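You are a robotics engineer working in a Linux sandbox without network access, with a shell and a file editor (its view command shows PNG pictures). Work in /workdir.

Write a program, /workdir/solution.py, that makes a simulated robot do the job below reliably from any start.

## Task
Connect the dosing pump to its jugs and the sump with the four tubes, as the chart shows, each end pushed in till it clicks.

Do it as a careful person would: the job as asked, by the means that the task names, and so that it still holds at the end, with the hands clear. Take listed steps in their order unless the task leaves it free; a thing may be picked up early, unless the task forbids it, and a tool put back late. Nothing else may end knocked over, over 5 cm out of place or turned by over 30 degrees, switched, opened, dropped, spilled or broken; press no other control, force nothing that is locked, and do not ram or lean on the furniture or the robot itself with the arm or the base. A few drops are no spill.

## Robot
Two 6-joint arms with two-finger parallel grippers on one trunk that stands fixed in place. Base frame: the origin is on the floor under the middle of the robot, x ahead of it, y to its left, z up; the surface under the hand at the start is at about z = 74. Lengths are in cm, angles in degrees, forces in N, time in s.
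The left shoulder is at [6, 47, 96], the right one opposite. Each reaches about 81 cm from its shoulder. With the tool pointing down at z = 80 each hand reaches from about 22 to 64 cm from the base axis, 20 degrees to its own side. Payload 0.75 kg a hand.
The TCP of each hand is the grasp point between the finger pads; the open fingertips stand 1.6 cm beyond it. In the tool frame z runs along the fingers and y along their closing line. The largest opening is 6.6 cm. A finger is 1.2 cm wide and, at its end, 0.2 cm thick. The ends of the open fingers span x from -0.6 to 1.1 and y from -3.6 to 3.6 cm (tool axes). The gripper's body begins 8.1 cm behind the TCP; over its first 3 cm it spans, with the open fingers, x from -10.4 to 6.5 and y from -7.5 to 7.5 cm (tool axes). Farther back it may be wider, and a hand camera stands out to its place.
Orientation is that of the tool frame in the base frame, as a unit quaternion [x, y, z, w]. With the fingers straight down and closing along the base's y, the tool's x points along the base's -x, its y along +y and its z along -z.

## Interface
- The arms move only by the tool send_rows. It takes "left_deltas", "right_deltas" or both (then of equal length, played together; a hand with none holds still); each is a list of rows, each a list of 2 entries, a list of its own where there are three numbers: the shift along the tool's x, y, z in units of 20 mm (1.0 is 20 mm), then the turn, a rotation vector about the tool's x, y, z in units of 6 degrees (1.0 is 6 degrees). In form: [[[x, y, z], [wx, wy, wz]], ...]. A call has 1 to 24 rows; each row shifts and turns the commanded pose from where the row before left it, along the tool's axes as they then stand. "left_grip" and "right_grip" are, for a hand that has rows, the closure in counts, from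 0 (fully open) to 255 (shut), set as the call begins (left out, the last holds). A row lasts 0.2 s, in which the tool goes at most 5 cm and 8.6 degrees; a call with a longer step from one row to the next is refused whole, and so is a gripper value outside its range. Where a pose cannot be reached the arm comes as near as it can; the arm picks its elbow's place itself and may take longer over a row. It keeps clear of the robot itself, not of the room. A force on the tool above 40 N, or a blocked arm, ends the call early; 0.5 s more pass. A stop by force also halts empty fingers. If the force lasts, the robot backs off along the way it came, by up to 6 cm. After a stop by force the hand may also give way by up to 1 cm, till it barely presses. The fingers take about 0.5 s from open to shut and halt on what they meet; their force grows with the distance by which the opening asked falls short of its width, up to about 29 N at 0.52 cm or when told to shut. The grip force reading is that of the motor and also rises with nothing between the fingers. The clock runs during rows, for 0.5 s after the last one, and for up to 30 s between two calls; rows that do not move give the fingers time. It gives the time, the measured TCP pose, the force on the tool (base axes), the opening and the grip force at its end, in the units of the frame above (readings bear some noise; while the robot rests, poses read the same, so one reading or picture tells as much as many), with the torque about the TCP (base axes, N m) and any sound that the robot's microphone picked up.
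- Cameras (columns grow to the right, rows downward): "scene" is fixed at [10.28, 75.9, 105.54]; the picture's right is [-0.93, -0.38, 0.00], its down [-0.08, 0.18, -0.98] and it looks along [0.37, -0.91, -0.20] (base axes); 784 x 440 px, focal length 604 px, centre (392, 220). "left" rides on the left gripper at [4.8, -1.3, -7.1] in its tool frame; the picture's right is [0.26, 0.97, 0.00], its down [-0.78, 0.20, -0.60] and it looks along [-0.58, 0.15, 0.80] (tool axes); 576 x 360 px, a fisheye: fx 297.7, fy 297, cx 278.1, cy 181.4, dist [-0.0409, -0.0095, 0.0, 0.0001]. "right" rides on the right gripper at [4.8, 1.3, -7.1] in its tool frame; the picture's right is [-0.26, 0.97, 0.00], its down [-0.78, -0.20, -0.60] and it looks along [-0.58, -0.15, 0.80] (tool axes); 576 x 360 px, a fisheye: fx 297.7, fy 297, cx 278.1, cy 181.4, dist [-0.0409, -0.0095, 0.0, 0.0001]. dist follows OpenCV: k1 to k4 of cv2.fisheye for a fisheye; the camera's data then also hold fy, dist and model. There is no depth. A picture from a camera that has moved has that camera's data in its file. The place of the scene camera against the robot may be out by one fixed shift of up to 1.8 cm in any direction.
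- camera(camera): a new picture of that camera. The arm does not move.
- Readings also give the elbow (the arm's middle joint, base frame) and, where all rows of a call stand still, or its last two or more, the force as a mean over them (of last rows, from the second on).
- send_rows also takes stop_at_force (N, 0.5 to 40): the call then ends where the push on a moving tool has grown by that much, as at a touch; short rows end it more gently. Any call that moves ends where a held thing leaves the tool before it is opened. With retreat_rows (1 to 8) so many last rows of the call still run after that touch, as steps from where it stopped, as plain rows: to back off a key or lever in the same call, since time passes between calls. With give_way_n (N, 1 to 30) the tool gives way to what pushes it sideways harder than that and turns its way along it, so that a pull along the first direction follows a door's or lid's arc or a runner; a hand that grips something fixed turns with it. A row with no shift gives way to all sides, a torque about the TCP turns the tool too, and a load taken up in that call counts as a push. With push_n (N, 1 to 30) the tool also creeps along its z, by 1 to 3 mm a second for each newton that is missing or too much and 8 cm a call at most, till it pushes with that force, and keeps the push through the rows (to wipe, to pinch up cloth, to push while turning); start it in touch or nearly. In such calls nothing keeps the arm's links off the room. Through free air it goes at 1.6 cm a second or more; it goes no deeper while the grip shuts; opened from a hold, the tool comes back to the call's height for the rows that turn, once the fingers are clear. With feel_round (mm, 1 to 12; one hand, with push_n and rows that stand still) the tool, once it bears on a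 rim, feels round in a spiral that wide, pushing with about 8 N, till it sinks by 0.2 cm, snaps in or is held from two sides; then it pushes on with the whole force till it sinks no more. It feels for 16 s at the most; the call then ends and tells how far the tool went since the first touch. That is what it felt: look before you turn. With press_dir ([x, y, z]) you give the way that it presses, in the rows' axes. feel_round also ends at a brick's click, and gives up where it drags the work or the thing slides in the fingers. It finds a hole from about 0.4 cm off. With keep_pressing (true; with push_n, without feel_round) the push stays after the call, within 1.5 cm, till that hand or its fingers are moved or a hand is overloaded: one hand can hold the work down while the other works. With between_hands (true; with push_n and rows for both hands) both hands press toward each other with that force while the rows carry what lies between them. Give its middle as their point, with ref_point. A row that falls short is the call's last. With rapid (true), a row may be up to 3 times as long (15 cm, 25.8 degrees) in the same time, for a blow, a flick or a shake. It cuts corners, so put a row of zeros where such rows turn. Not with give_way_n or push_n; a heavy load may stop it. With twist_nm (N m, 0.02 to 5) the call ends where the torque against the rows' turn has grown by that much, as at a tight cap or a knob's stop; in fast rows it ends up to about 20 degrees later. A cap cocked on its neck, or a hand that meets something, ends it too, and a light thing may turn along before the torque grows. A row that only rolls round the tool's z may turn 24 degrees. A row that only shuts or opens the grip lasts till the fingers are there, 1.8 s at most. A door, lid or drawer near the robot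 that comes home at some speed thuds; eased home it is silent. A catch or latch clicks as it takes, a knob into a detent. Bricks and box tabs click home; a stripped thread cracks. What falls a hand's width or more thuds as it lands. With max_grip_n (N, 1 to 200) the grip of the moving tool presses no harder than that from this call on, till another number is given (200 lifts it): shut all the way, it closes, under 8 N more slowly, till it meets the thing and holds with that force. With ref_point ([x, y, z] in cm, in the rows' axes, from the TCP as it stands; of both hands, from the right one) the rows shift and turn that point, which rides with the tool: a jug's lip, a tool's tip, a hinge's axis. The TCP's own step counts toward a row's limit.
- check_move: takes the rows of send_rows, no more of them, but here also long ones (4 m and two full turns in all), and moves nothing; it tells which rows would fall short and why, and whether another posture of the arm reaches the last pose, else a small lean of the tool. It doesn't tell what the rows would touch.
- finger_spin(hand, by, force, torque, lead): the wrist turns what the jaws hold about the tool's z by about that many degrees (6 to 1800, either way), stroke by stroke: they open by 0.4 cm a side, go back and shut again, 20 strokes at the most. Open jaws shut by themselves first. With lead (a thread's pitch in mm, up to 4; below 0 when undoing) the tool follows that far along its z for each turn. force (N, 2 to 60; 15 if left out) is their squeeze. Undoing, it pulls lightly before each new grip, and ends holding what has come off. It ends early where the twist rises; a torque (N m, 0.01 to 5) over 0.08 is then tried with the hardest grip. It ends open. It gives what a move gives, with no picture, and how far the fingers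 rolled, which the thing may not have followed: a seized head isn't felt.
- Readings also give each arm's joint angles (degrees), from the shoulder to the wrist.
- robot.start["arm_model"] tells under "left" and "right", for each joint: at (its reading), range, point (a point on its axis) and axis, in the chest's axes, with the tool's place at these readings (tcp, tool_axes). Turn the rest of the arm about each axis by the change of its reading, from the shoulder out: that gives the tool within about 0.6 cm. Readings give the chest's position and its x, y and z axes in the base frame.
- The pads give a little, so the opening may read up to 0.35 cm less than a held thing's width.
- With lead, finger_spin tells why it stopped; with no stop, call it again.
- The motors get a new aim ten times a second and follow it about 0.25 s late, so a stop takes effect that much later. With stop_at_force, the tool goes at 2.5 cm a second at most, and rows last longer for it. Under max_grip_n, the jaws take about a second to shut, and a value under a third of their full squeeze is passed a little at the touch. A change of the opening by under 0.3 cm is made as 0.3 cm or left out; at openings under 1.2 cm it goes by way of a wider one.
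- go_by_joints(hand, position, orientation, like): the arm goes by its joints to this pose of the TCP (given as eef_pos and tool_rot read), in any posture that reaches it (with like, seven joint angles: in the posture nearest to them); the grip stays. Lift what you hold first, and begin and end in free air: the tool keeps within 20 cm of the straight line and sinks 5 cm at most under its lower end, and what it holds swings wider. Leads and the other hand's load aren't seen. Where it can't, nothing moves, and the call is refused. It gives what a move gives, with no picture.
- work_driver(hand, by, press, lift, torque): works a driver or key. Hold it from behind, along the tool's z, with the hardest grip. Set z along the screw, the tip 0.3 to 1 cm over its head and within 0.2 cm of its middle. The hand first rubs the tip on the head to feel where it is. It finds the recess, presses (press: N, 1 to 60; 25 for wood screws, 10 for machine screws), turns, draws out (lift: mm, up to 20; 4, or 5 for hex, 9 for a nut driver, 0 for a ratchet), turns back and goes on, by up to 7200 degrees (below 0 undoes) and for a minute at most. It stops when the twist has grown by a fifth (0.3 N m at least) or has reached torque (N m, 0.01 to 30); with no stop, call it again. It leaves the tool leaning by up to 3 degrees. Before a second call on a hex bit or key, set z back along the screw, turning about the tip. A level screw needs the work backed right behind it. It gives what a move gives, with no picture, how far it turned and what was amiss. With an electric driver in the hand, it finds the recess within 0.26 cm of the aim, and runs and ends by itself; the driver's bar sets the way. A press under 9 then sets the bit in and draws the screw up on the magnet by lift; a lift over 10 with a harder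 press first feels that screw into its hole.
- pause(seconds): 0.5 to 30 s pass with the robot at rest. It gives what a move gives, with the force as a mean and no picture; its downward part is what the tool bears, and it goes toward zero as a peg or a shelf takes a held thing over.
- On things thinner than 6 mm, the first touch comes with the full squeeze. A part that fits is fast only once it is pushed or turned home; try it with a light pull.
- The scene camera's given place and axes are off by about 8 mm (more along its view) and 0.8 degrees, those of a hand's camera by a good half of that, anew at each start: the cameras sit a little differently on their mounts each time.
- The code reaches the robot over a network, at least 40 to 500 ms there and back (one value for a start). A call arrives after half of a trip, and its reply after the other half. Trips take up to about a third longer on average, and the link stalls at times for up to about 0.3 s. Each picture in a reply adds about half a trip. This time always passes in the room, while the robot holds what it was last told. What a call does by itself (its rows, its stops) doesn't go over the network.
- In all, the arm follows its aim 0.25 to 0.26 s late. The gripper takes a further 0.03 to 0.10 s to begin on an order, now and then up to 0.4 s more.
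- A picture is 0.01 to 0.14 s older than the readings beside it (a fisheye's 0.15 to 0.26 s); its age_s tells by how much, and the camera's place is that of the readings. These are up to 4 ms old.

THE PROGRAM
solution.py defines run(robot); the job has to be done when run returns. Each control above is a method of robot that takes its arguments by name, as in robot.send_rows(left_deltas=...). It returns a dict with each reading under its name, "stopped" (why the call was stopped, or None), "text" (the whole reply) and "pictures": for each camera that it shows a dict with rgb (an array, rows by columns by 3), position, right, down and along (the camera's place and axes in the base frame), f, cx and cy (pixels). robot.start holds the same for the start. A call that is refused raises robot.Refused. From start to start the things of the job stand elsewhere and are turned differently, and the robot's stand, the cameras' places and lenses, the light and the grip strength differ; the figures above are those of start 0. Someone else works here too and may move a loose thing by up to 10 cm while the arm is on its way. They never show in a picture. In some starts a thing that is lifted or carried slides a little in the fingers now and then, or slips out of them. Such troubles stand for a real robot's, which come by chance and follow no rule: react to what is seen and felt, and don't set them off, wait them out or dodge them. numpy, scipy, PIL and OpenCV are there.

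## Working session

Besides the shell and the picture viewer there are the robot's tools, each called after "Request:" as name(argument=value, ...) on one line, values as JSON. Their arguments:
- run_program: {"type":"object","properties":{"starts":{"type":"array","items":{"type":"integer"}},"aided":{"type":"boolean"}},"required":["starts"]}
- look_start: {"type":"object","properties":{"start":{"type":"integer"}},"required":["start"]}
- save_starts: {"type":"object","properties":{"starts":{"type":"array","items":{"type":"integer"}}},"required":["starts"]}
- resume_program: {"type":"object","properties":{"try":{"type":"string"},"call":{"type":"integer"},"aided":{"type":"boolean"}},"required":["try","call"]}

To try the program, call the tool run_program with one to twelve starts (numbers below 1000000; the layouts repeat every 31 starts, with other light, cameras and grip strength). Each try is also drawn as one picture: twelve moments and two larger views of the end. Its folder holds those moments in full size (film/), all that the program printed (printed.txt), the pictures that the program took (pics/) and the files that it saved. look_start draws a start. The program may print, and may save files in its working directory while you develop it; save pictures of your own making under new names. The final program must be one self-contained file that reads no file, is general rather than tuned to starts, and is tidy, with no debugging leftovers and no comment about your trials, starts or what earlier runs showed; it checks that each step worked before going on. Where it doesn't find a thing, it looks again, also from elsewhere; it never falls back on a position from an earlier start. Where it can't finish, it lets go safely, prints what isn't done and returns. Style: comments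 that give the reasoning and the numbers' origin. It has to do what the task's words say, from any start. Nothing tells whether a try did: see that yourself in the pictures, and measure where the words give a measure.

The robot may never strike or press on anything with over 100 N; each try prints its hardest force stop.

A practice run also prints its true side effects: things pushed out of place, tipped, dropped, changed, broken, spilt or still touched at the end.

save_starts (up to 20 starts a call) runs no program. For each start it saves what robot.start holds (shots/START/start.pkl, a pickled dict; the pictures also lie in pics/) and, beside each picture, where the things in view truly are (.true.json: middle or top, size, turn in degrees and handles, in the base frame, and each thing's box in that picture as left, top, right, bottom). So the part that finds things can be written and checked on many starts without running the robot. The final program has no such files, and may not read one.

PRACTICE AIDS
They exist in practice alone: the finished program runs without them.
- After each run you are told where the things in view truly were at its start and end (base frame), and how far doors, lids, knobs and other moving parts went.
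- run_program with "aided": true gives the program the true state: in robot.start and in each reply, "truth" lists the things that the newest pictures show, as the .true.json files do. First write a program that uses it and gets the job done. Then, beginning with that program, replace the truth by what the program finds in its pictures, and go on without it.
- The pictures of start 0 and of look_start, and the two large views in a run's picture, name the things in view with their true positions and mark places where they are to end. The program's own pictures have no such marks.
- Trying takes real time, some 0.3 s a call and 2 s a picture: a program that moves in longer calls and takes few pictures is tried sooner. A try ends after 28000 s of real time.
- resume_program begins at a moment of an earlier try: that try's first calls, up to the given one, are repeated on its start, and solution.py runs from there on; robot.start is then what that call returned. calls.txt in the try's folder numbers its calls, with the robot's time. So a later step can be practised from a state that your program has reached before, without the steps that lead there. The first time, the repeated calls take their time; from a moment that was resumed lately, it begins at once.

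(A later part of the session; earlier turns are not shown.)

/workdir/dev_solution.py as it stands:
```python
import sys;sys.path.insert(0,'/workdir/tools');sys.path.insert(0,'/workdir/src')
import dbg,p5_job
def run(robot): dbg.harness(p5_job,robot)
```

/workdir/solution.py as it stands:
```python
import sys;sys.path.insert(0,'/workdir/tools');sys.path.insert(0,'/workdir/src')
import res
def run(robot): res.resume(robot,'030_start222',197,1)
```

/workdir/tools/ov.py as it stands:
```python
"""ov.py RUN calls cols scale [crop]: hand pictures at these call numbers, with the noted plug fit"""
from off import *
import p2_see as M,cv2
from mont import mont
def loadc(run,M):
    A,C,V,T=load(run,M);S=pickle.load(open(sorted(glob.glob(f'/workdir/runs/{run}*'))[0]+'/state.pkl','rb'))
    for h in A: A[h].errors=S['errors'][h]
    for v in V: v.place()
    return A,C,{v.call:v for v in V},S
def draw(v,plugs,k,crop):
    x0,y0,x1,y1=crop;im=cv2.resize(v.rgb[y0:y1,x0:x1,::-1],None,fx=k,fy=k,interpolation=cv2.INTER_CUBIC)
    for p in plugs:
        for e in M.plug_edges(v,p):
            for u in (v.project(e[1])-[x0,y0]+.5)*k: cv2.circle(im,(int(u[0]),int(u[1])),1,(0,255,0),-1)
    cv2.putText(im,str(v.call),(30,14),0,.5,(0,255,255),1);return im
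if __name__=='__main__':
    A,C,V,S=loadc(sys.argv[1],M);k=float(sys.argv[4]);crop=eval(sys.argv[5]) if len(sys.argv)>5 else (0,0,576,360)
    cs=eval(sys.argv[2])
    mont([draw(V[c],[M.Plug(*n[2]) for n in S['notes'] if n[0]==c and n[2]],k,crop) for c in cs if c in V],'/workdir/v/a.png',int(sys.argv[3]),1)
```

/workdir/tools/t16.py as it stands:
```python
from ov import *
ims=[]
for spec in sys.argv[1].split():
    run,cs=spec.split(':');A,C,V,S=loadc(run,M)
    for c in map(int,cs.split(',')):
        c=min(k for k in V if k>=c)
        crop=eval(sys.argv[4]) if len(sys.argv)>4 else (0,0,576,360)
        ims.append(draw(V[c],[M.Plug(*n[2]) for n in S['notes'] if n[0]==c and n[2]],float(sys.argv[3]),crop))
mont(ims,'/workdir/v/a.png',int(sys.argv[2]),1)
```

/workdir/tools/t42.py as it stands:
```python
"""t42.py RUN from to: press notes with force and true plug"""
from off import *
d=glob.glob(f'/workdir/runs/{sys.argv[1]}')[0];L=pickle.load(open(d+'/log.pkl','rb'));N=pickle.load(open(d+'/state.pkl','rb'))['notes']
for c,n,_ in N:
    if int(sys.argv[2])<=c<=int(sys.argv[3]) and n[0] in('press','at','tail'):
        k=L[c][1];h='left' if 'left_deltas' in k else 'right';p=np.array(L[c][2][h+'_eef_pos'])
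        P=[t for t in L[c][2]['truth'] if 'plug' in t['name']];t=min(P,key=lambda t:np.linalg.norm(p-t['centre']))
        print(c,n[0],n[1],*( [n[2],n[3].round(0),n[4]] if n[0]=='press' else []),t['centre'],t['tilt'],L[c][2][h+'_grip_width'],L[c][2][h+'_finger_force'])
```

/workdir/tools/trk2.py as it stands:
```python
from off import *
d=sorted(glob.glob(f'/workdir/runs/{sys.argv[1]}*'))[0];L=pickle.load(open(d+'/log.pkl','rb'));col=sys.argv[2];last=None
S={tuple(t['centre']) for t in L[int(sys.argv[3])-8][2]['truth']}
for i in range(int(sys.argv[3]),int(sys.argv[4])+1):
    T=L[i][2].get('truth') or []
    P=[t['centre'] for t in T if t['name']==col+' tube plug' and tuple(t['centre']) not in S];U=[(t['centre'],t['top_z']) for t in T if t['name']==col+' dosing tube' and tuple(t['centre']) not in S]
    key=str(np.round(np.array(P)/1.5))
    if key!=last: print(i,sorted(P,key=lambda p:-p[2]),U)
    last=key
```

View /workdir/v/a.png

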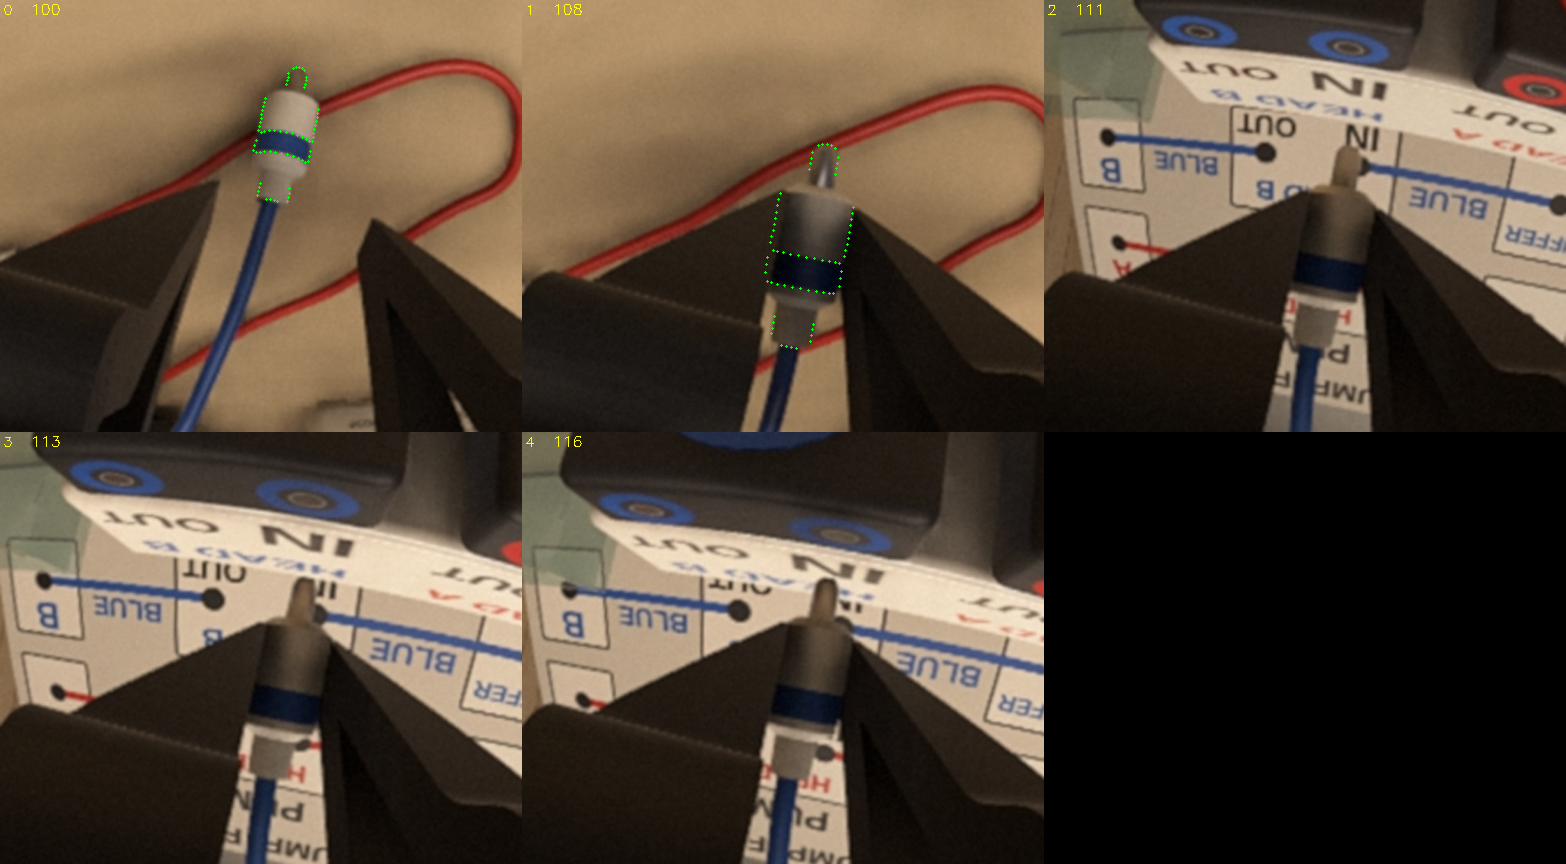

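```bash
cd /workdir && cp dev_solution.py solution.py
```

```text
(no output)
```

Request:
run_program(starts=[230,231,232,233,235,236,237,238,239,240,241,242], aided=true)

```text
start 230: the program ran to its end; ended at 680 s after 381 calls; force stops 0; side effects: none; picture: runs/032_start230/film.png
truly, at the start (base frame, cm): red dosing tube middle [46.0, 13.4, 74.4]; red tube plug middle [44.6, 1.8, 74.8], turned 7.0 degrees; red tube plug middle [49.2, 2.2, 74.8], turned -178.0 degrees; blue dosing tube middle [37.4, 16.6, 74.4]; blue tube plug middle [35.0, 5.1, 74.8], turned 178.0 degrees; blue tube plug middle [39.6, 5.1, 74.8], turned 2.0 degrees; red dosing tube middle [30.7, -22.0, 74.5]; red tube plug middle [30.9, -10.2, 74.8], turned -13.0 degrees; red tube plug middle [36.6, -11.8, 74.8], turned -106.0 degrees; blue dosing tube middle [36.4, -13.5, 74.4]; blue tube plug middle [34.9, -1.9, 74.8], turned 173.0 degrees; blue tube plug middle [39.5, -2.2, 74.8], turned 3.0 degrees; buffer jug middle [56.7, 16.1, 79.9], turned -100.0 degrees; calcium jug middle [58.0, 28.4, 79.9], turned -87.0 degrees; nano sump middle [54.6, -22.3, 79.3], turned -90.0 degrees; twin dosing pump middle [58.8, -0.7, 78.0], turned -95.0 degrees
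truly, at the end (base frame, cm): red dosing tube middle [57.2, 16.3, 94.0]; red tube plug middle [55.0, 28.2, 85.7], turned 98.0 degrees; red tube plug middle [55.9, 6.5, 83.1], turned -133.0 degrees; blue dosing tube middle [57.7, 5.7, 93.5]; blue tube plug middle [53.8, 16.6, 85.8], turned 72.0 degrees; blue tube plug middle [55.0, -3.1, 83.1], turned -160.0 degrees; red dosing tube middle [55.4, -6.7, 93.9]; red tube plug middle [50.1, -17.0, 85.8], turned 107.0 degrees; red tube plug middle [55.5, 2.3, 83.2], turned -15.0 degrees; blue dosing tube middle [54.5, -14.3, 94.6]; blue tube plug middle [50.1, -23.5, 85.7], turned 98.0 degrees; blue tube plug middle [54.7, -7.3, 83.1], turned -48.0 degrees
calls 382 taken 8 t 1076 cpu 32

start 231: the program ran to its end; ended at 862 s after 444 calls; force stops 0; side effects: none; picture: runs/032_start231/film.png
truly, at the start (base frame, cm): red dosing tube middle [38.6, 0.5, 74.3]; red tube plug middle [33.1, -10.0, 74.8], turned -8.0 degrees; red tube plug middle [37.7, -10.7, 74.8], turned -9.0 degrees; blue dosing tube middle [43.2, 5.9, 74.5]; blue tube plug middle [38.8, -4.5, 74.8], turned 160.0 degrees; blue tube plug middle [43.1, -6.1, 74.8], turned 156.0 degrees; red dosing tube middle [28.0, -33.9, 74.3]; red tube plug middle [29.1, -22.2, 74.8], turned -16.0 degrees; red tube plug middle [33.5, -23.5, 74.8], turned 162.0 degrees; blue dosing tube middle [35.5, -28.6, 74.4]; blue tube plug middle [36.6, -16.9, 74.8], turned 161.0 degrees; blue tube plug middle [41.0, -18.2, 74.8], turned -14.0 degrees; buffer jug middle [51.7, 6.7, 79.9], turned -96.0 degrees; calcium jug middle [54.5, 19.0, 79.9], turned -90.0 degrees; twin dosing pump middle [55.9, -10.7, 78.0], turned -85.0 degrees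; nano sump middle [54.0, -35.5, 79.3], turned -94.0 degrees
truly, at the end (base frame, cm): red dosing tube middle [54.1, 6.1, 93.5]; red tube plug middle [51.5, 19.0, 85.7], turned 100.0 degrees; red tube plug middle [51.8, -4.1, 83.2], turned -164.0 degrees; blue dosing tube middle [54.4, -3.2, 92.7]; blue tube plug middle [48.7, 7.0, 85.9], turned 79.0 degrees; blue tube plug middle [52.6, -13.7, 83.2], turned -97.0 degrees; red dosing tube middle [53.5, -18.3, 93.6]; red tube plug middle [49.9, -30.0, 85.7], turned 111.0 degrees; red tube plug middle [52.2, -8.3, 83.2], turned -25.0 degrees; blue dosing tube middle [53.5, -26.1, 94.2]; blue tube plug middle [49.4, -36.4, 85.7], turned 119.0 degrees; blue tube plug middle [53.0, -17.9, 83.2], turned -26.0 degrees; nano sump middle [54.0, -35.5, 79.3], turned -94.0 degrees
calls 445 taken 8 t 1323 cpu 50

start 232: the program ran to its end; ended at 694 s after 413 calls; force stops 0; side effects: none; picture: runs/032_start232/film.png
truly, at the start (base frame, cm): red dosing tube middle [44.8, 8.3, 74.4]; red tube plug middle [37.1, 0.5, 74.8], turned 147.0 degrees; red tube plug middle [41.1, -2.0, 74.8], turned -32.0 degrees; blue dosing tube middle [40.2, 26.8, 74.4]; blue tube plug middle [33.0, 17.6, 74.8], turned 152.0 degrees; blue tube plug middle [37.1, 15.5, 74.8], turned -24.0 degrees; red dosing tube middle [31.3, -28.4, 74.4]; red tube plug middle [32.0, -16.7, 74.8], turned -13.0 degrees; red tube plug middle [36.4, -17.9, 74.8], turned 164.0 degrees; blue dosing tube middle [39.2, -22.9, 74.4]; blue tube plug middle [39.2, -11.2, 74.8], turned 167.0 degrees; blue tube plug middle [43.7, -12.1, 74.8], turned -8.0 degrees; buffer jug middle [54.3, 17.8, 79.9], turned -92.0 degrees; nano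 sump middle [56.4, -24.1, 79.3], turned -93.0 degrees; twin dosing pump middle [54.5, 1.0, 78.0], turned -95.0 degrees; calcium jug middle [63.9, 29.4, 79.9], turned -73.0 degrees
truly, at the end (base frame, cm): red dosing tube middle [59.1, 15.4, 92.7]; red tube plug middle [61.0, 28.5, 85.8], turned 73.0 degrees; red tube plug middle [51.5, 8.2, 83.2], turned -175.0 degrees; blue dosing tube middle [54.9, 6.9, 93.0]; blue tube plug middle [51.4, 17.9, 85.7], turned 72.0 degrees; blue tube plug middle [50.6, -1.4, 83.2], turned -155.0 degrees; red dosing tube middle [54.8, -6.6, 93.5]; red tube plug middle [52.2, -18.7, 85.7], turned 109.0 degrees; red tube plug middle [51.1, 4.0, 83.1], turned -26.0 degrees; blue dosing tube middle [53.8, -13.1, 92.2]; blue tube plug middle [51.8, -25.0, 85.8], turned 97.0 degrees; blue tube plug middle [50.2, -5.6, 83.1], turned -40.0 degrees
calls 414 taken 8 t 1103 cpu 32

start 233: the program ran to its end; ended at 628 s after 379 calls; force stops 0; side effects: none; picture: runs/032_start233/film.png
truly, at the start (base frame, cm): red dosing tube middle [43.9, 11.8, 74.4]; red tube plug middle [39.0, 1.2, 74.8], turned -11.0 degrees; red tube plug middle [43.5, 0.1, 74.8], turned 165.0 degrees; blue dosing tube middle [30.5, 15.2, 74.4]; blue tube plug middle [29.9, 3.5, 74.8], turned -173.0 degrees; blue tube plug middle [34.4, 4.2, 74.8], turned 11.0 degrees; red dosing tube middle [40.5, -21.4, 74.5]; red tube plug middle [31.9, -12.7, 74.8], turned 35.0 degrees; red tube plug middle [37.4, -10.4, 74.8], turned 11.0 degrees; blue dosing tube middle [41.8, -19.8, 74.5]; blue tube plug middle [40.2, -8.1, 74.8], turned 173.0 degrees; blue tube plug middle [44.9, -8.5, 74.8], turned 176.0 degrees; buffer jug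 middle [56.2, 17.3, 79.9], turned -90.0 degrees; nano sump middle [54.8, -23.9, 79.3], turned -81.0 degrees; twin dosing pump middle [54.4, -0.2, 78.0], turned -82.0 degrees; calcium jug middle [55.5, 27.9, 79.9], turned -86.0 degrees
truly, at the end (base frame, cm): red dosing tube middle [54.2, 15.7, 93.5]; red tube plug middle [52.5, 27.7, 85.7], turned 96.0 degrees; red tube plug middle [49.9, 6.2, 83.2], turned -136.0 degrees; blue dosing tube middle [55.2, 5.7, 93.6]; blue tube plug middle [53.1, 17.3, 85.7], turned 90.0 degrees; blue tube plug middle [51.3, -3.3, 83.2], turned -152.0 degrees; red dosing tube middle [52.9, -7.6, 93.5]; red tube plug middle [49.6, -19.4, 85.8], turned 113.0 degrees; red tube plug middle [50.5, 2.0, 83.1], turned -21.0 degrees; blue dosing tube middle [53.6, -15.5, 94.4]; blue tube plug middle [50.6, -25.8, 85.7], turned 88.0 degrees; blue tube plug middle [51.9, -7.5, 83.2], turned -41.0 degrees
calls 380 taken 8 t 1005 cpu 33

start 235: the program ran to its end; ended at 663 s after 374 calls; force stops 0; side effects: none; picture: runs/032_start235/film.png
truly, at the start (base frame, cm): red dosing tube middle [43.0, 12.3, 74.4]; red tube plug middle [38.6, 1.5, 74.8], turned -8.0 degrees; red tube plug middle [43.1, 0.6, 74.8], turned 167.0 degrees; blue dosing tube middle [37.3, 22.8, 74.4]; blue tube plug middle [32.7, 12.1, 74.8], turned 167.0 degrees; blue tube plug middle [37.2, 11.2, 74.8], turned -10.0 degrees; red dosing tube middle [35.7, -18.5, 74.4]; red tube plug middle [30.1, -8.3, 74.8], turned 19.0 degrees; red tube plug middle [34.4, -6.8, 74.8], turned -166.0 degrees; blue dosing tube middle [43.2, -20.2, 74.4]; blue tube plug middle [39.5, -8.9, 74.8], turned -174.0 degrees; blue tube plug middle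 [44.2, -8.7, 74.8], turned 8.0 degrees; nano sump middle [53.6, -22.4, 79.3], turned -92.0 degrees; buffer jug middle [55.2, 17.8, 79.9], turned -88.0 degrees; twin dosing pump middle [56.6, 1.5, 78.0], turned -91.0 degrees; calcium jug middle [55.2, 29.5, 79.9], turned -104.0 degrees
truly, at the end (base frame, cm): red dosing tube middle [54.8, 18.4, 93.7]; red tube plug middle [52.2, 30.2, 85.7], turned 56.0 degrees; red tube plug middle [53.1, 8.5, 83.2], turned -135.0 degrees; blue dosing tube middle [56.0, 7.3, 93.6]; blue tube plug middle [52.2, 17.7, 85.7], turned 90.0 degrees; blue tube plug middle [53.0, -1.1, 83.1], turned -143.0 degrees; red dosing tube middle [53.6, -5.7, 93.7]; red tube plug middle [49.2, -17.1, 85.7], turned 106.0 degrees; red tube plug middle [53.1, 4.3, 83.1], turned -17.0 degrees; blue dosing tube middle [53.3, -13.4, 94.4]; blue tube plug middle [49.1, -23.5, 85.7], turned 87.0 degrees; calcium jug middle [55.2, 29.5, 79.9], turned -104.0 degrees
calls 375 taken 8 t 1030 cpu 33

start 236: the program ran to its end; ended at 814 s after 385 calls; force stops 0; side effects: none; picture: runs/032_start236/film.png
truly, at the start (base frame, cm): red dosing tube middle [36.5, 18.1, 74.7]; red tube plug middle [37.6, 6.7, 74.8], turned -72.0 degrees; red tube plug middle [41.8, 7.7, 74.8], turned -163.0 degrees; blue dosing tube middle [34.1, 15.0, 74.4]; blue tube plug middle [28.3, 5.2, 74.8], turned 164.0 degrees; blue tube plug middle [33.4, 2.8, 74.8], turned 7.0 degrees; red dosing tube middle [30.7, -23.4, 74.4]; red tube plug middle [31.2, -11.7, 74.8], turned -12.0 degrees; red tube plug middle [35.7, -12.8, 74.8], turned 155.0 degrees; blue dosing tube middle [39.3, -11.7, 74.3]; blue tube plug middle [39.5, 0.2,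 74.8], turned 162.0 degrees; blue tube plug middle [43.9, -1.1, 74.8], turned -16.0 degrees; twin dosing pump middle [53.8, 4.5, 78.0], turned -89.0 degrees; nano sump middle [56.7, -18.5, 79.3], turned -93.0 degrees; buffer jug middle [52.9, 22.2, 79.9], turned -88.0 degrees; calcium jug middle [50.9, 33.1, 79.9], turned -86.0 degrees
truly, at the end (base frame, cm): red dosing tube middle [51.4, 21.4, 93.9]; red tube plug middle [47.9, 32.9, 85.7], turned 92.0 degrees; red tube plug middle [50.1, 11.4, 83.2], turned -120.0 degrees; blue dosing tube middle [53.1, 10.8, 93.7]; blue tube plug middle [49.9, 22.0, 85.7], turned 88.0 degrees; blue tube plug middle [50.3, 1.8, 83.2], turned -149.0 degrees; red dosing tube middle [53.5, -1.4, 93.9]; red tube plug middle [52.5, -13.0, 85.8], turned 126.0 degrees; red tube plug middle [50.2, 7.1, 83.1], turned -17.0 degrees; blue dosing tube middle [54.0, -9.1, 94.2]; blue tube plug middle [50.4, -2.5, 83.1], turned -40.0 degrees; calcium jug middle [50.9, 33.1, 79.9], turned -86.0 degrees
calls 386 taken 8 t 1165 cpu 33

start 237: the program ran to its end; ended at 791 s after 451 calls; force stops 0; side effects: none; picture: runs/032_start237/film.png
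truly, at the start (base frame, cm): red dosing tube middle [35.5, 1.0, 75.0]; red tube plug middle [32.6, -10.3, 74.8], turned 1.0 degrees; red tube plug middle [37.3, -10.3, 74.8], turned 0.0 degrees; blue dosing tube middle [38.0, 12.7, 74.3]; blue tube plug middle [32.1, 2.7, 74.8], turned 160.0 degrees; blue tube plug middle [36.4, 1.1, 74.8], turned -16.0 degrees; red dosing tube middle [31.9, -30.0, 74.4]; red tube plug middle [29.8, -18.4, 74.8], turned 1.0 degrees; red tube plug middle [34.4, -18.5, 74.8], turned 177.0 degrees; blue dosing tube middle [40.3, -29.4, 74.4]; blue tube plug middle [39.6, -17.7, 74.8], turned 170.0 degrees; blue tube plug middle [44.2, -18.3, 74.8], turned -5.0 degrees; nano sump middle [55.5, -32.2, 79.3], turned -79.0 degrees; twin dosing pump middle [53.7, -8.8, 78.0], turned -84.0 degrees; buffer jug middle [54.5, 7.5, 79.9], turned -90.0 degrees; tubing chart middle [75.6, -18.4, 87.3], turned -88.0 degrees
truly, at the end (base frame, cm): red dosing tube middle [55.1, 6.3, 94.0]; red tube plug middle [60.2, 18.0, 85.7], turned 67.0 degrees; red tube plug middle [49.3, -2.4, 83.2], turned -173.0 degrees; blue dosing tube middle [52.4, -3.6, 93.8]; blue tube plug middle [50.5, -11.9, 83.2], turned 87.0 degrees; blue tube plug middle [51.6, 7.4, 85.7], turned 73.0 degrees; red dosing tube middle [53.3, -16.2, 93.4]; red tube plug middle [50.1, -28.0, 85.7], turned 78.0 degrees; red tube plug middle [49.9, -6.7, 83.2], turned -36.0 degrees; blue dosing tube middle [53.9, -23.7, 94.1]; blue tube plug middle [51.3, -34.2, 85.8], turned 104.0 degrees; blue tube plug middle [51.0, -16.2, 83.2], turned -39.0 degrees; nano sump middle [55.5, -32.2, 79.3], turned -79.0 degrees
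calls 452 taken 8 t 1254 cpu 45

start 238: the program ran to its end; ended at 773 s after 407 calls; force stops 0; side effects: none; picture: runs/032_start238/film.png
truly, at the start (base frame, cm): red dosing tube middle [39.2, 21.4, 74.3]; red tube plug middle [40.7, 9.9, 74.8], turned 22.0 degrees; red tube plug middle [45.0, 11.3, 74.8], turned -165.0 degrees; blue dosing tube middle [41.8, 14.0, 75.0]; blue tube plug middle [33.6, 5.6, 74.8], turned -24.0 degrees; blue tube plug middle [37.7, 3.6, 74.8], turned -27.0 degrees; red dosing tube middle [29.1, -14.7, 74.4]; red tube plug middle [29.9, -3.1, 74.8], turned -13.0 degrees; red tube plug middle [34.3, -4.3, 74.8], turned 163.0 degrees; blue dosing tube middle [43.5, -13.3, 74.3]; blue tube plug middle [39.8, -2.7, 74.8], turned -164.0 degrees; blue tube plug middle [44.2, -1.4, 74.8], turned 19.0 degrees; buffer jug middle [56.2, 20.3, 79.9], turned -90.0 degrees; nano sump middle [52.2, -20.1, 79.3], turned -91.0 degrees; calcium jug middle [54.9, 33.0, 79.9], turned -85.0 degrees; twin dosing pump middle [56.9, 3.7, 78.0], turned -102.0 degrees
truly, at the end (base frame, cm): red dosing tube middle [55.4, 21.1, 93.9]; red tube plug middle [52.0, 32.7, 85.7], turned 81.0 degrees; red tube plug middle [54.8, 11.2, 83.2], turned -136.0 degrees; blue dosing tube middle [56.6, 8.9, 93.5]; blue tube plug middle [53.2, 20.3, 85.7], turned 96.0 degrees; blue tube plug middle [52.9, 1.8, 83.1], turned -139.0 degrees; red dosing tube middle [54.4, -4.4, 93.4]; red tube plug middle [47.8, -14.8, 85.7], turned 100.0 degrees; red tube plug middle [54.0, 7.0, 83.1], turned -32.0 degrees; blue dosing tube middle [50.6, -9.4, 92.9]; blue tube plug middle [47.7, -21.2, 85.7], turned 79.0 degrees; blue tube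 plug middle [52.0, -2.3, 83.1], turned -52.0 degrees; calcium jug middle [55.0, 33.0, 79.9], turned -86.0 degrees
calls 408 taken 8 t 1190 cpu 46

start 239: the program ran to its end; ended at 695 s after 429 calls; force stops 0; side effects: none; picture: runs/032_start239/film.png
truly, at the start (base frame, cm): red dosing tube middle [45.0, 14.2, 74.5]; red tube plug middle [40.6, 4.8, 74.8], turned -19.0 degrees; red tube plug middle [44.4, 2.3, 74.9], turned 5.0 degrees; blue dosing tube middle [39.8, 26.4, 74.4]; blue tube plug middle [31.4, 18.3, 74.8], turned 144.0 degrees; blue tube plug middle [35.2, 15.7, 74.8], turned -32.0 degrees; red dosing tube middle [29.1, -23.4, 74.4]; red tube plug middle [31.0, -11.9, 74.8], turned -19.0 degrees; red tube plug middle [35.3, -13.5, 74.8], turned 157.0 degrees; blue dosing tube middle [45.4, -15.4, 74.4]; blue tube plug middle [40.0, -5.0, 74.8], turned -166.0 degrees; blue tube plug middle [44.4, -3.7, 74.8], turned 19.0 degrees; buffer jug middle [53.7, 17.7, 79.9], turned -87.0 degrees; twin dosing pump middle [54.6, 1.0, 78.0], turned -78.0 degrees; calcium jug middle [54.6, 29.9, 79.9], turned -90.0 degrees; nano sump middle [56.9, -24.1, 79.3], turned -90.0 degrees
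truly, at the end (base frame, cm): red dosing tube middle [42.1, 12.9, 86.8]; red tube plug middle [44.2, 10.7, 75.5], turned -102.0 degrees; red tube plug middle [49.6, 7.0, 83.1], turned -139.0 degrees; blue dosing tube middle [54.0, 6.4, 93.7]; blue tube plug middle [50.7, 17.5, 85.7], turned 62.0 degrees; blue tube plug middle [51.7, -2.4, 83.1], turned -156.0 degrees; red dosing tube middle [54.6, -7.3, 93.7]; red tube plug middle [50.6, 2.8, 83.2], turned -12.0 degrees; blue dosing tube middle [54.7, -13.7, 92.6]; blue tube plug middle [52.4, -25.3, 85.7], turned 95.0 degrees; calcium jug middle [54.6, 30.0, 79.9], turned -90.0 degrees
calls 430 taken 7 t 1108 cpu 42

start 240: the program ran to its end; ended at 664 s after 389 calls; force stops 0; side effects: none; picture: runs/032_start240/film.png
truly, at the start (base frame, cm): red dosing tube middle [33.3, 16.5, 74.5]; red tube plug middle [35.5, 5.3, 74.8], turned -159.0 degrees; red tube plug middle [39.8, 7.1, 74.8], turned 24.0 degrees; blue dosing tube middle [32.3, 28.0, 74.3]; blue tube plug middle [27.0, 17.6, 74.8], turned 167.0 degrees; blue tube plug middle [31.4, 16.3, 74.8], turned -12.0 degrees; red dosing tube middle [28.2, -16.0, 74.4]; red tube plug middle [25.5, -4.6, 74.8], turned 4.0 degrees; red tube plug middle [30.2, -4.5, 74.8], turned -180.0 degrees; blue dosing tube middle [37.5, -13.1, 74.4]; blue tube plug middle [34.9, -1.7, 74.8], turned 180.0 degrees; blue tube plug middle [39.5, -1.5, 74.8], turned 5.0 degrees; buffer jug middle [48.9, 23.9, 79.9], turned -78.0 degrees; calcium jug middle [48.0, 35.6, 79.9], turned -85.0 degrees; twin dosing pump middle [49.8, 6.1, 78.0], turned -87.0 degrees; nano sump middle [47.9, -19.3, 79.3], turned -91.0 degrees
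truly, at the end (base frame, cm): red dosing tube middle [48.7, 22.8, 93.3]; red tube plug middle [45.0, 35.3, 85.9], turned 83.0 degrees; red tube plug middle [45.8, 12.9, 83.1], turned -137.0 degrees; blue dosing tube middle [49.6, 12.3, 93.5]; blue tube plug middle [46.0, 23.2, 85.7], turned 114.0 degrees; blue tube plug middle [46.3, 3.3, 83.1], turned -122.0 degrees; red dosing tube middle [48.3, -2.7, 93.3]; red tube plug middle [43.6, -14.1, 85.8], turned 92.0 degrees; red tube plug middle [46.0, 8.6, 83.2], turned -27.0 degrees; blue dosing tube middle [47.4, -9.2, 92.4]; blue tube plug middle [43.4, -20.4, 85.7], turned 79.0 degrees; blue tube plug middle [46.4, -1.0, 83.2], turned -44.0 degrees; calcium jug middle [48.0, 35.6, 79.9], turned -85.0 degrees; buffer jug middle [48.9, 23.8, 79.9], turned -78.0 degrees; nano sump middle [47.9, -19.3, 79.3], turned -91.0 degrees
calls 390 taken 8 t 1038 cpu 37

start 241: the program ran to its end; ended at 688 s after 381 calls; force stops 0; side effects: none; picture: runs/032_start241/film.png
truly, at the start (base frame, cm): red dosing tube middle [34.6, -0.8, 74.4]; red tube plug middle [33.3, -12.4, 74.8], turned 7.0 degrees; red tube plug middle [37.8, -12.0, 74.8], turned -177.0 degrees; blue dosing tube middle [42.5, 6.2, 74.4]; blue tube plug middle [39.0, -5.0, 74.8], turned 172.0 degrees; blue tube plug middle [43.6, -5.5, 74.8], turned -4.0 degrees; red dosing tube middle [32.7, -36.8, 74.4]; red tube plug middle [29.3, -25.6, 74.8], turned 7.0 degrees; red tube plug middle [33.9, -25.2, 74.8], turned -176.0 degrees; blue dosing tube middle [41.8, -35.2, 74.4]; blue tube plug middle [39.4, -23.7, 74.8], turned 178.0 degrees; blue tube plug middle [44.0, -23.7, 74.8], turned 3.0 degrees; nano sump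 middle [56.0, -34.1, 79.3], turned -87.0 degrees; buffer jug middle [55.3, 6.7, 79.9], turned -88.0 degrees; twin dosing pump middle [53.8, -10.2, 78.0], turned -99.0 degrees; calcium jug middle [59.2, 19.0, 79.9], turned -71.0 degrees
truly, at the end (base frame, cm): red dosing tube middle [56.7, 5.9, 93.3]; red tube plug middle [56.5, 18.0, 85.7], turned 92.0 degrees; red tube plug middle [51.3, -2.8, 83.1], turned -157.0 degrees; blue dosing tube middle [55.5, -4.2, 92.4]; blue tube plug middle [52.3, 6.5, 85.8], turned 88.0 degrees; blue tube plug middle [49.8, -12.3, 83.1], turned -87.0 degrees; red dosing tube middle [54.6, -17.5, 93.3]; red tube plug middle [51.3, -29.2, 85.7], turned 109.0 degrees; red tube plug middle [50.7, -7.0, 83.2], turned -47.0 degrees; blue dosing tube middle [53.4, -23.5, 92.3]; blue tube plug middle [51.6, -35.5, 85.7], turned 90.0 degrees; blue tube plug middle [49.2, -16.4, 83.1], turned -29.0 degrees; nano sump middle [56.0, -34.1, 79.3], turned -87.0 degrees
calls 382 taken 8 t 1086 cpu 32

start 242: the program ran to its end; ended at 722 s after 382 calls; force stops 0; side effects: none; picture: runs/032_start242/film.png
truly, at the start (base frame, cm): red dosing tube middle [37.5, 8.2, 74.4]; red tube plug middle [34.7, -3.0, 74.8], turned 2.0 degrees; red tube plug middle [39.2, -3.4, 74.8], turned 176.0 degrees; blue dosing tube middle [34.4, 19.8, 74.5]; blue tube plug middle [31.8, 8.2, 74.8], turned 176.0 degrees; blue tube plug middle [36.4, 8.5, 74.8], turned -88.0 degrees; red dosing tube middle [34.3, -29.5, 74.5]; red tube plug middle [28.9, -19.1, 74.8], turned 19.0 degrees; red tube plug middle [30.8, -18.8, 74.8], turned -65.0 degrees; blue dosing tube middle [36.7, -20.5, 74.4]; blue tube plug middle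 [39.1, -8.8, 74.8], turned 151.0 degrees; blue tube plug middle [43.1, -11.0, 74.8], turned 154.0 degrees; buffer jug middle [51.9, 13.1, 79.9], turned -93.0 degrees; calcium jug middle [55.5, 24.1, 79.9], turned -95.0 degrees; nano sump middle [52.5, -27.0, 79.3], turned -88.0 degrees; twin dosing pump middle [54.3, -4.5, 78.0], turned -95.0 degrees
truly, at the end (base frame, cm): red dosing tube middle [53.8, 12.4, 93.8]; red tube plug middle [52.5, 24.4, 85.8], turned 58.0 degrees; red tube plug middle [51.4, 2.7, 83.1], turned -132.0 degrees; blue dosing tube middle [53.4, 2.5, 93.2]; blue tube plug middle [48.9, 13.2, 85.8], turned 88.0 degrees; blue tube plug middle [50.5, -6.8, 83.1], turned -138.0 degrees; red dosing tube middle [52.4, -11.0, 93.7]; red tube plug middle [47.9, -22.0, 85.8], turned 91.0 degrees; red tube plug middle [51.0, -1.5, 83.2], turned -39.0 degrees; blue dosing tube middle [52.2, -18.3, 93.7]; blue tube plug middle [48.1, -28.4, 85.7], turned 109.0 degrees; blue tube plug middle [50.1, -11.0, 83.1], turned -39.0 degrees; nano sump middle [52.5, -27.0, 79.3], turned -88.0 degrees
calls 383 taken 8 t 1099 cpu 33
```

```bash
cd /workdir/tools && python notes.py 032_start239; python notes.py 032 | grep "P:\|##\|SHOULDER\|@" | grep -v "All eight"; python notes.py 032_start239 140 262 | grep -v " down \| ring \|hold change"| cut -c1-160; python trk2.py 032_start239 red 140 262
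```

```text
## 032_start239
50 buffer jug L c0.3 (32,19) h-119 dip-0 40 0 curl-1 held.79 n-100 d-170 <13:.60 16:-1.00!>
94 pump B in L c1.1 (35,15) h138 dip33 40 0 held.80 n0 <19:.56 19:.97!>
132 calcium jug L c4.8 (41,6) h-118 dip-0 -10 0 curl-1 DETOUR held.68 lay(38,5)
153 calcium jug L c0.6 (38,6) h-102 dip-3 33 0 curl-1 held.83 n-100 d-170 <22:.29 22:.38 22:-1.33> SHOULDER SHOULDER SHOULDER SHOULDER
228 pump A in L c1.0 (42,29) h123 dip33 33 -17 held.72 n20 <13:.53 16:.89!>
265 sump A R c0.6 (31,-12) h71 dip0 40 0 curl1. held.80 n110 d170 <10:.47 13:.93!>
311 pump A out R c1.3 (37,-15) h-140 dip33 33 0 held.49 n10 <13:.52 16:.94!>
347 sump B R c0.1 (41,-5) h110 dip-0 40 0 curl1. held.90 n100 d170 <16:.53 19:-1.00!>
393 pump B out R c1.4 (38,-20) h-145 dip30 33 0 held.63 n10 <10:.49 13:.87!>
   429 P: No plug has clicked into: calcium jug
## 032_start230
## 032_start231
   162 P: calcium jug: the plug does not lie as it did
   310 P: pump A out: the plug lies askew in the fingers
## 032_start232
180 pump A in L c0.2 (46,31) h138 dip41 40 0 held.80 n10 <25:.90 25:.88 25:.93> SHOULDER <16:.52 19:.90!>
319 sump B R c0.1 (39,-12) h81 dip0 40 0 curl1. held.80 n100 d170 <19:-1.19 19:-1.19 19:-1.24> SHOULDER <12:.21 16:.62!>
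## 032_start233
## 032_start235
## 032_start236
## 032_start237
   119 P: pump B in: the plug lies askew in the fingers
130 pump B in R c0.6 (40,-2) h179 dip34 33 0 held.69 n20 <3:0.03 5:0.02 7:0.02> @-0.20 0 <13:.48 16:.81!>
   181 P: calcium jug: the plug does not lie as it did
402 pump B out R c1.1 (36,-30) h-142 dip31 33 0 held.56 n0 <3:.08 5:.09 7:.08> @-0.20 0 <13:.48 16:.78!>
## 032_start238
## 032_start239
153 calcium jug L c0.6 (38,6) h-102 dip-3 33 0 curl-1 held.83 n-100 d-170 <22:.29 22:.38 22:-1.33> SHOULDER SHOULDER SHOULDER SHOULDER
   429 P: No plug has clicked into: calcium jug
## 032_start240
   134 P: calcium jug: the plug does not lie as it did
## 032_start241
## 032_start242

## 032_start239
141 closed 1.36 [-.44 -.00 1.27] [.98 -.00 -.18]
143 held [-.40 -.00 1.15] [.98 -.00 -.17] (.65 .68) err[.23 .28 -.09]
151 new? ()
153 new? (([37.99 5.76 74.82] [-.21 -.98 .05] .96) ([44.68 4.29 74.89] [-.06 -.99 .10] .91))
153 way calcium jug (.61 left [37.99 5.76 74.82] [-.21 -.98 .05] (33 0 3.20) True -1.00)
155 pick view [.04 .03 -.03] [-.21 -.98 .03] 1.00 err[.31 .30 .01]
157 pick view [.02 .02 -.02] [-.21 -.98 .04] .99 err[.28 .29 .02]
162 closed 1.36 [-.37 -.00 .75] [.84 -.00 .55]
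164 held [-.40 .02 .83] [.85 -.01 .53] (.83 .83) err[.33 .31 .03]
166 hang [31.00 28.52 111.00] -170.00 0 [-36.25 -9.26 88.17 -.97 99.97 -118.12]
168 hang [31.00 28.52 111.00] -170.00 0 [-36.83 -8.32 87.88 -.83 100.56 61.18]
169 hang [31.00 28.52 111.00] -170.00 0 [-9.31 -35.92 127.68 -53.01 60.20 131.22]
170 hang [40.84 28.52 111.00] -170.00 0 [-6.85 -15.19 113.05 -55.34 58.80 136.96]
171 hang [46.75 29.56 92.49] -170.00 1 [-3.22 12.59 116.78 -71.13 53.42 162.68]
171 insert calcium jug left -100
183 at 0 0 [.03 -.01 -.02] [-.01 -.00 -1.00] <3:.24 5:.24 7:.25 10:.25 13:.26 16:.26 19:.26 19:.30 19:.26 22:.29 22:.38 22:-1.33>
195 shoulder .35
201 tail .49
201 shoulder .65
207 tail 1.12
207 shoulder .35
213 tail .45
213 shoulder .65
219 tail 1.12
226 new? ()
228 new? (([41.92 28.79 75.55] [-.45 .70 -.55] .83))
228 way pump A in (1.02 left [41.92 28.79 75.55] [-.45 .70 -.55] (33 -17 3.20) True 0)
230 pick view [-.05 -.05 -.03] [-.46 .70 -.54] .92 err[.10 .47 -.11]
232 pick view [-.09 -.04 .06] [-.45 .70 -.55] .91 err[.06 .47 -.02]
238 closed 1.33 [-.35 .00 .78] [.84 .00 .55]
240 held [-.33 -.02 .82] [.83 .00 .55] (.72 .72) err[.11 .51 -.05]
242 insert pump A in left 20
255 at 0 0 [-.07 -.03 .03] [.01 -.02 -1.00]
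140 [] []
141 [[40.6, 4.7, 74.8]] []
142 [[40.5, 5.0, 78.3], [44.5, 2.3, 74.9]] [([45.0, 14.2, 75.3], 78.2)]
144 [[37.8, 4.7, 78.3], [44.8, 2.7, 74.9]] [([39.7, 14.7, 75.3], 78.2)]
145 [[37.7, 5.2, 75.1], [44.4, 3.3, 74.9]] [([39.4, 15.3, 74.5], 75.1)]
163 [[37.6, 5.1, 78.4], [44.5, 3.3, 74.9]] [([39.7, 15.1, 75.3], 78.3)]
165 [[37.4, 5.2, 90.3], [45.2, 3.5, 74.8]] [([38.9, 14.4, 81.6], 90.2)]
166 [[30.8, 28.5, 111.1], [28.4, 46.5, 81.1]] [([27.2, 38.6, 99.6], 113.0)]
167 [[30.8, 28.3, 110.8], [37.7, 22.4, 78.1]] [([37.6, 23.3, 98.2], 112.3)]
168 [[30.8, 28.2, 110.7], [33.3, 19.0, 78.0]] [([34.7, 20.7, 98.0], 112.3)]
169 [[30.6, 28.0, 111.1], [25.2, 20.4, 82.0]] [([26.6, 19.1, 101.3], 113.4)]
170 [[40.9, 27.7, 110.4], [32.3, 21.7, 81.2]] [([35.9, 19.5, 100.1], 112.6)]
171 [[46.6, 28.4, 92.4], [34.7, 21.7, 75.2]] [([42.5, 17.9, 88.7], 95.6)]
172 [[52.5, 32.9, 92.2], [36.8, 23.1, 75.2]] [([49.2, 22.9, 87.9], 96.6)]
173 [[52.1, 32.7, 90.2], [37.2, 23.6, 75.2]] [([49.4, 22.9, 87.4], 94.7)]
175 [[51.5, 29.8, 88.7], [38.6, 26.0, 75.3]] [([50.0, 22.6, 87.0], 93.6)]
177 [[51.6, 29.8, 87.9], [39.9, 27.7, 75.3]] [([50.2, 22.8, 86.7], 92.8)]
178 [[51.5, 29.8, 87.5], [40.0, 27.9, 75.3]] [([50.2, 22.8, 86.5], 92.4)]
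195 [[51.8, 30.5, 86.5], [41.1, 28.5, 75.2]] [([50.2, 23.7, 86.6], 91.9)]
197 [[51.5, 30.3, 86.6], [41.2, 28.6, 75.3]] [([50.1, 23.3, 86.7], 91.9)]
198 [[51.5, 30.3, 86.6], [41.3, 28.7, 75.3]] [([50.1, 23.3, 86.7], 91.8)]
213 [[51.8, 30.3, 86.5], [41.4, 28.7, 75.3]] [([50.4, 23.2, 86.6], 91.7)]
215 [[51.7, 30.3, 86.5], [41.4, 28.7, 75.3]] [([50.4, 23.2, 86.6], 91.7)]
239 [[51.6, 29.5, 86.5], [41.0, 28.0, 79.2]] [([51.2, 21.8, 87.5], 91.1)]
241 [[40.8, 28.2, 95.7], [51.8, 29.0, 86.4]] [([51.2, 20.4, 94.7], 98.6)]
242 [[47.1, 5.9, 96.0], [48.3, 23.6, 85.2]] [([42.3, 15.5, 96.4], 102.6)]
243 [[46.9, 5.9, 89.7], [44.3, 10.7, 75.6]] [([40.8, 12.6, 89.2], 96.0)]
244 [[46.9, 6.0, 87.6], [44.2, 10.7, 75.5]] [([40.5, 12.5, 88.2], 94.3)]
246 [[49.9, 7.2, 85.7], [44.3, 10.8, 75.7]] [([42.4, 13.0, 88.0], 93.2)]
253 [[49.7, 7.0, 84.5], [44.3, 10.8, 75.7]] [([42.7, 13.5, 87.5], 92.6)]
255 [[49.6, 7.0, 84.1], [44.2, 10.8, 75.6]] [([42.3, 13.1, 87.3], 92.4)]
261 [[49.6, 7.0, 83.2], [44.2, 10.8, 75.6]] [([42.2, 13.1, 86.9], 92.0)]
```

```bash
cd /workdir/tools && python t42.py 032_start239 176 222 | cut -c1-150; python notes.py 032_start239 172 183; python t16.py "032_start239:164,174,176,179" 4 1.5 "(150,20,420,260)"
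```

```text
183 at 0 [51.7, 29.6, 86.9] 3 1.29 32.9
184 press 3 [ 0.04  0.   -0.24] [-4.  2.  5.]  [51.7, 29.6, 86.7] 2 1.29 33.1
185 press 5 [ 0.06  0.01 -0.24] [-6.  2.  9.]  [51.7, 29.6, 86.7] 3 1.29 33.7
186 press 7 [ 0.05  0.01 -0.25] [-9.  1. 12.]  [51.7, 29.6, 86.7] 3 1.29 32.8
187 press 10 [ 0.06  0.01 -0.25] [-4.  1. 15.]  [51.7, 29.6, 86.7] 3 1.29 32.8
188 press 13 [ 0.07  0.01 -0.26] [-7.  1. 20.]  [51.7, 29.6, 86.7] 3 1.29 33.0
189 press 16 [ 0.07  0.02 -0.26] [-6.  1. 21.]  [51.7, 29.6, 86.7] 3 1.29 32.9
190 press 19 [ 0.09  0.02 -0.26] [-4.  1. 25.]  [51.7, 29.6, 86.7] 3 1.29 32.4
191 press 19 [ 0.06  0.01 -0.3 ] [-5.  0. 26.]  [51.7, 29.7, 86.7] 6 1.29 32.6
192 press 19 [ 0.07  0.04 -0.26] [ 3.  3. 24.]  [51.6, 29.5, 86.7] 1 1.29 33.1
193 press 22 [ 0.05  0.03 -0.29] [-7.  1. 28.]  [51.7, 29.6, 86.7] 2 1.29 33.0
194 press 22 [ 0.05  0.03 -0.38] [-5.  1. 28.]  [51.7, 29.7, 86.7] 6 1.29 33.2
195 press 22 [ 0.13  0.75 -1.33] [ 7.  3. 20.]  [51.8, 30.5, 86.5] 27 1.29 32.8
201 tail 0.49 [51.7, 30.2, 86.5] 9 0.49 32.7
207 tail 1.12 [51.7, 30.3, 86.5] 10 1.12 33.4
213 tail 0.45 [51.8, 30.3, 86.5] 10 0.45 33.0
219 tail 1.12 [51.7, 30.3, 86.5] 11 1.12 33.2

## 032_start239
174 hold change 10.75 .04 .96
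174 ring [.05 .18 .03] .85
176 hold change 10.81 .04 .92
176 ring [.06 .13 .00] .71
179 hold change 11.05 .05 .92
179 ring [.14 -.17 .15] .44
183 at 0 0 [.03 -.01 -.02] [-.01 -.00 -1.00]
```

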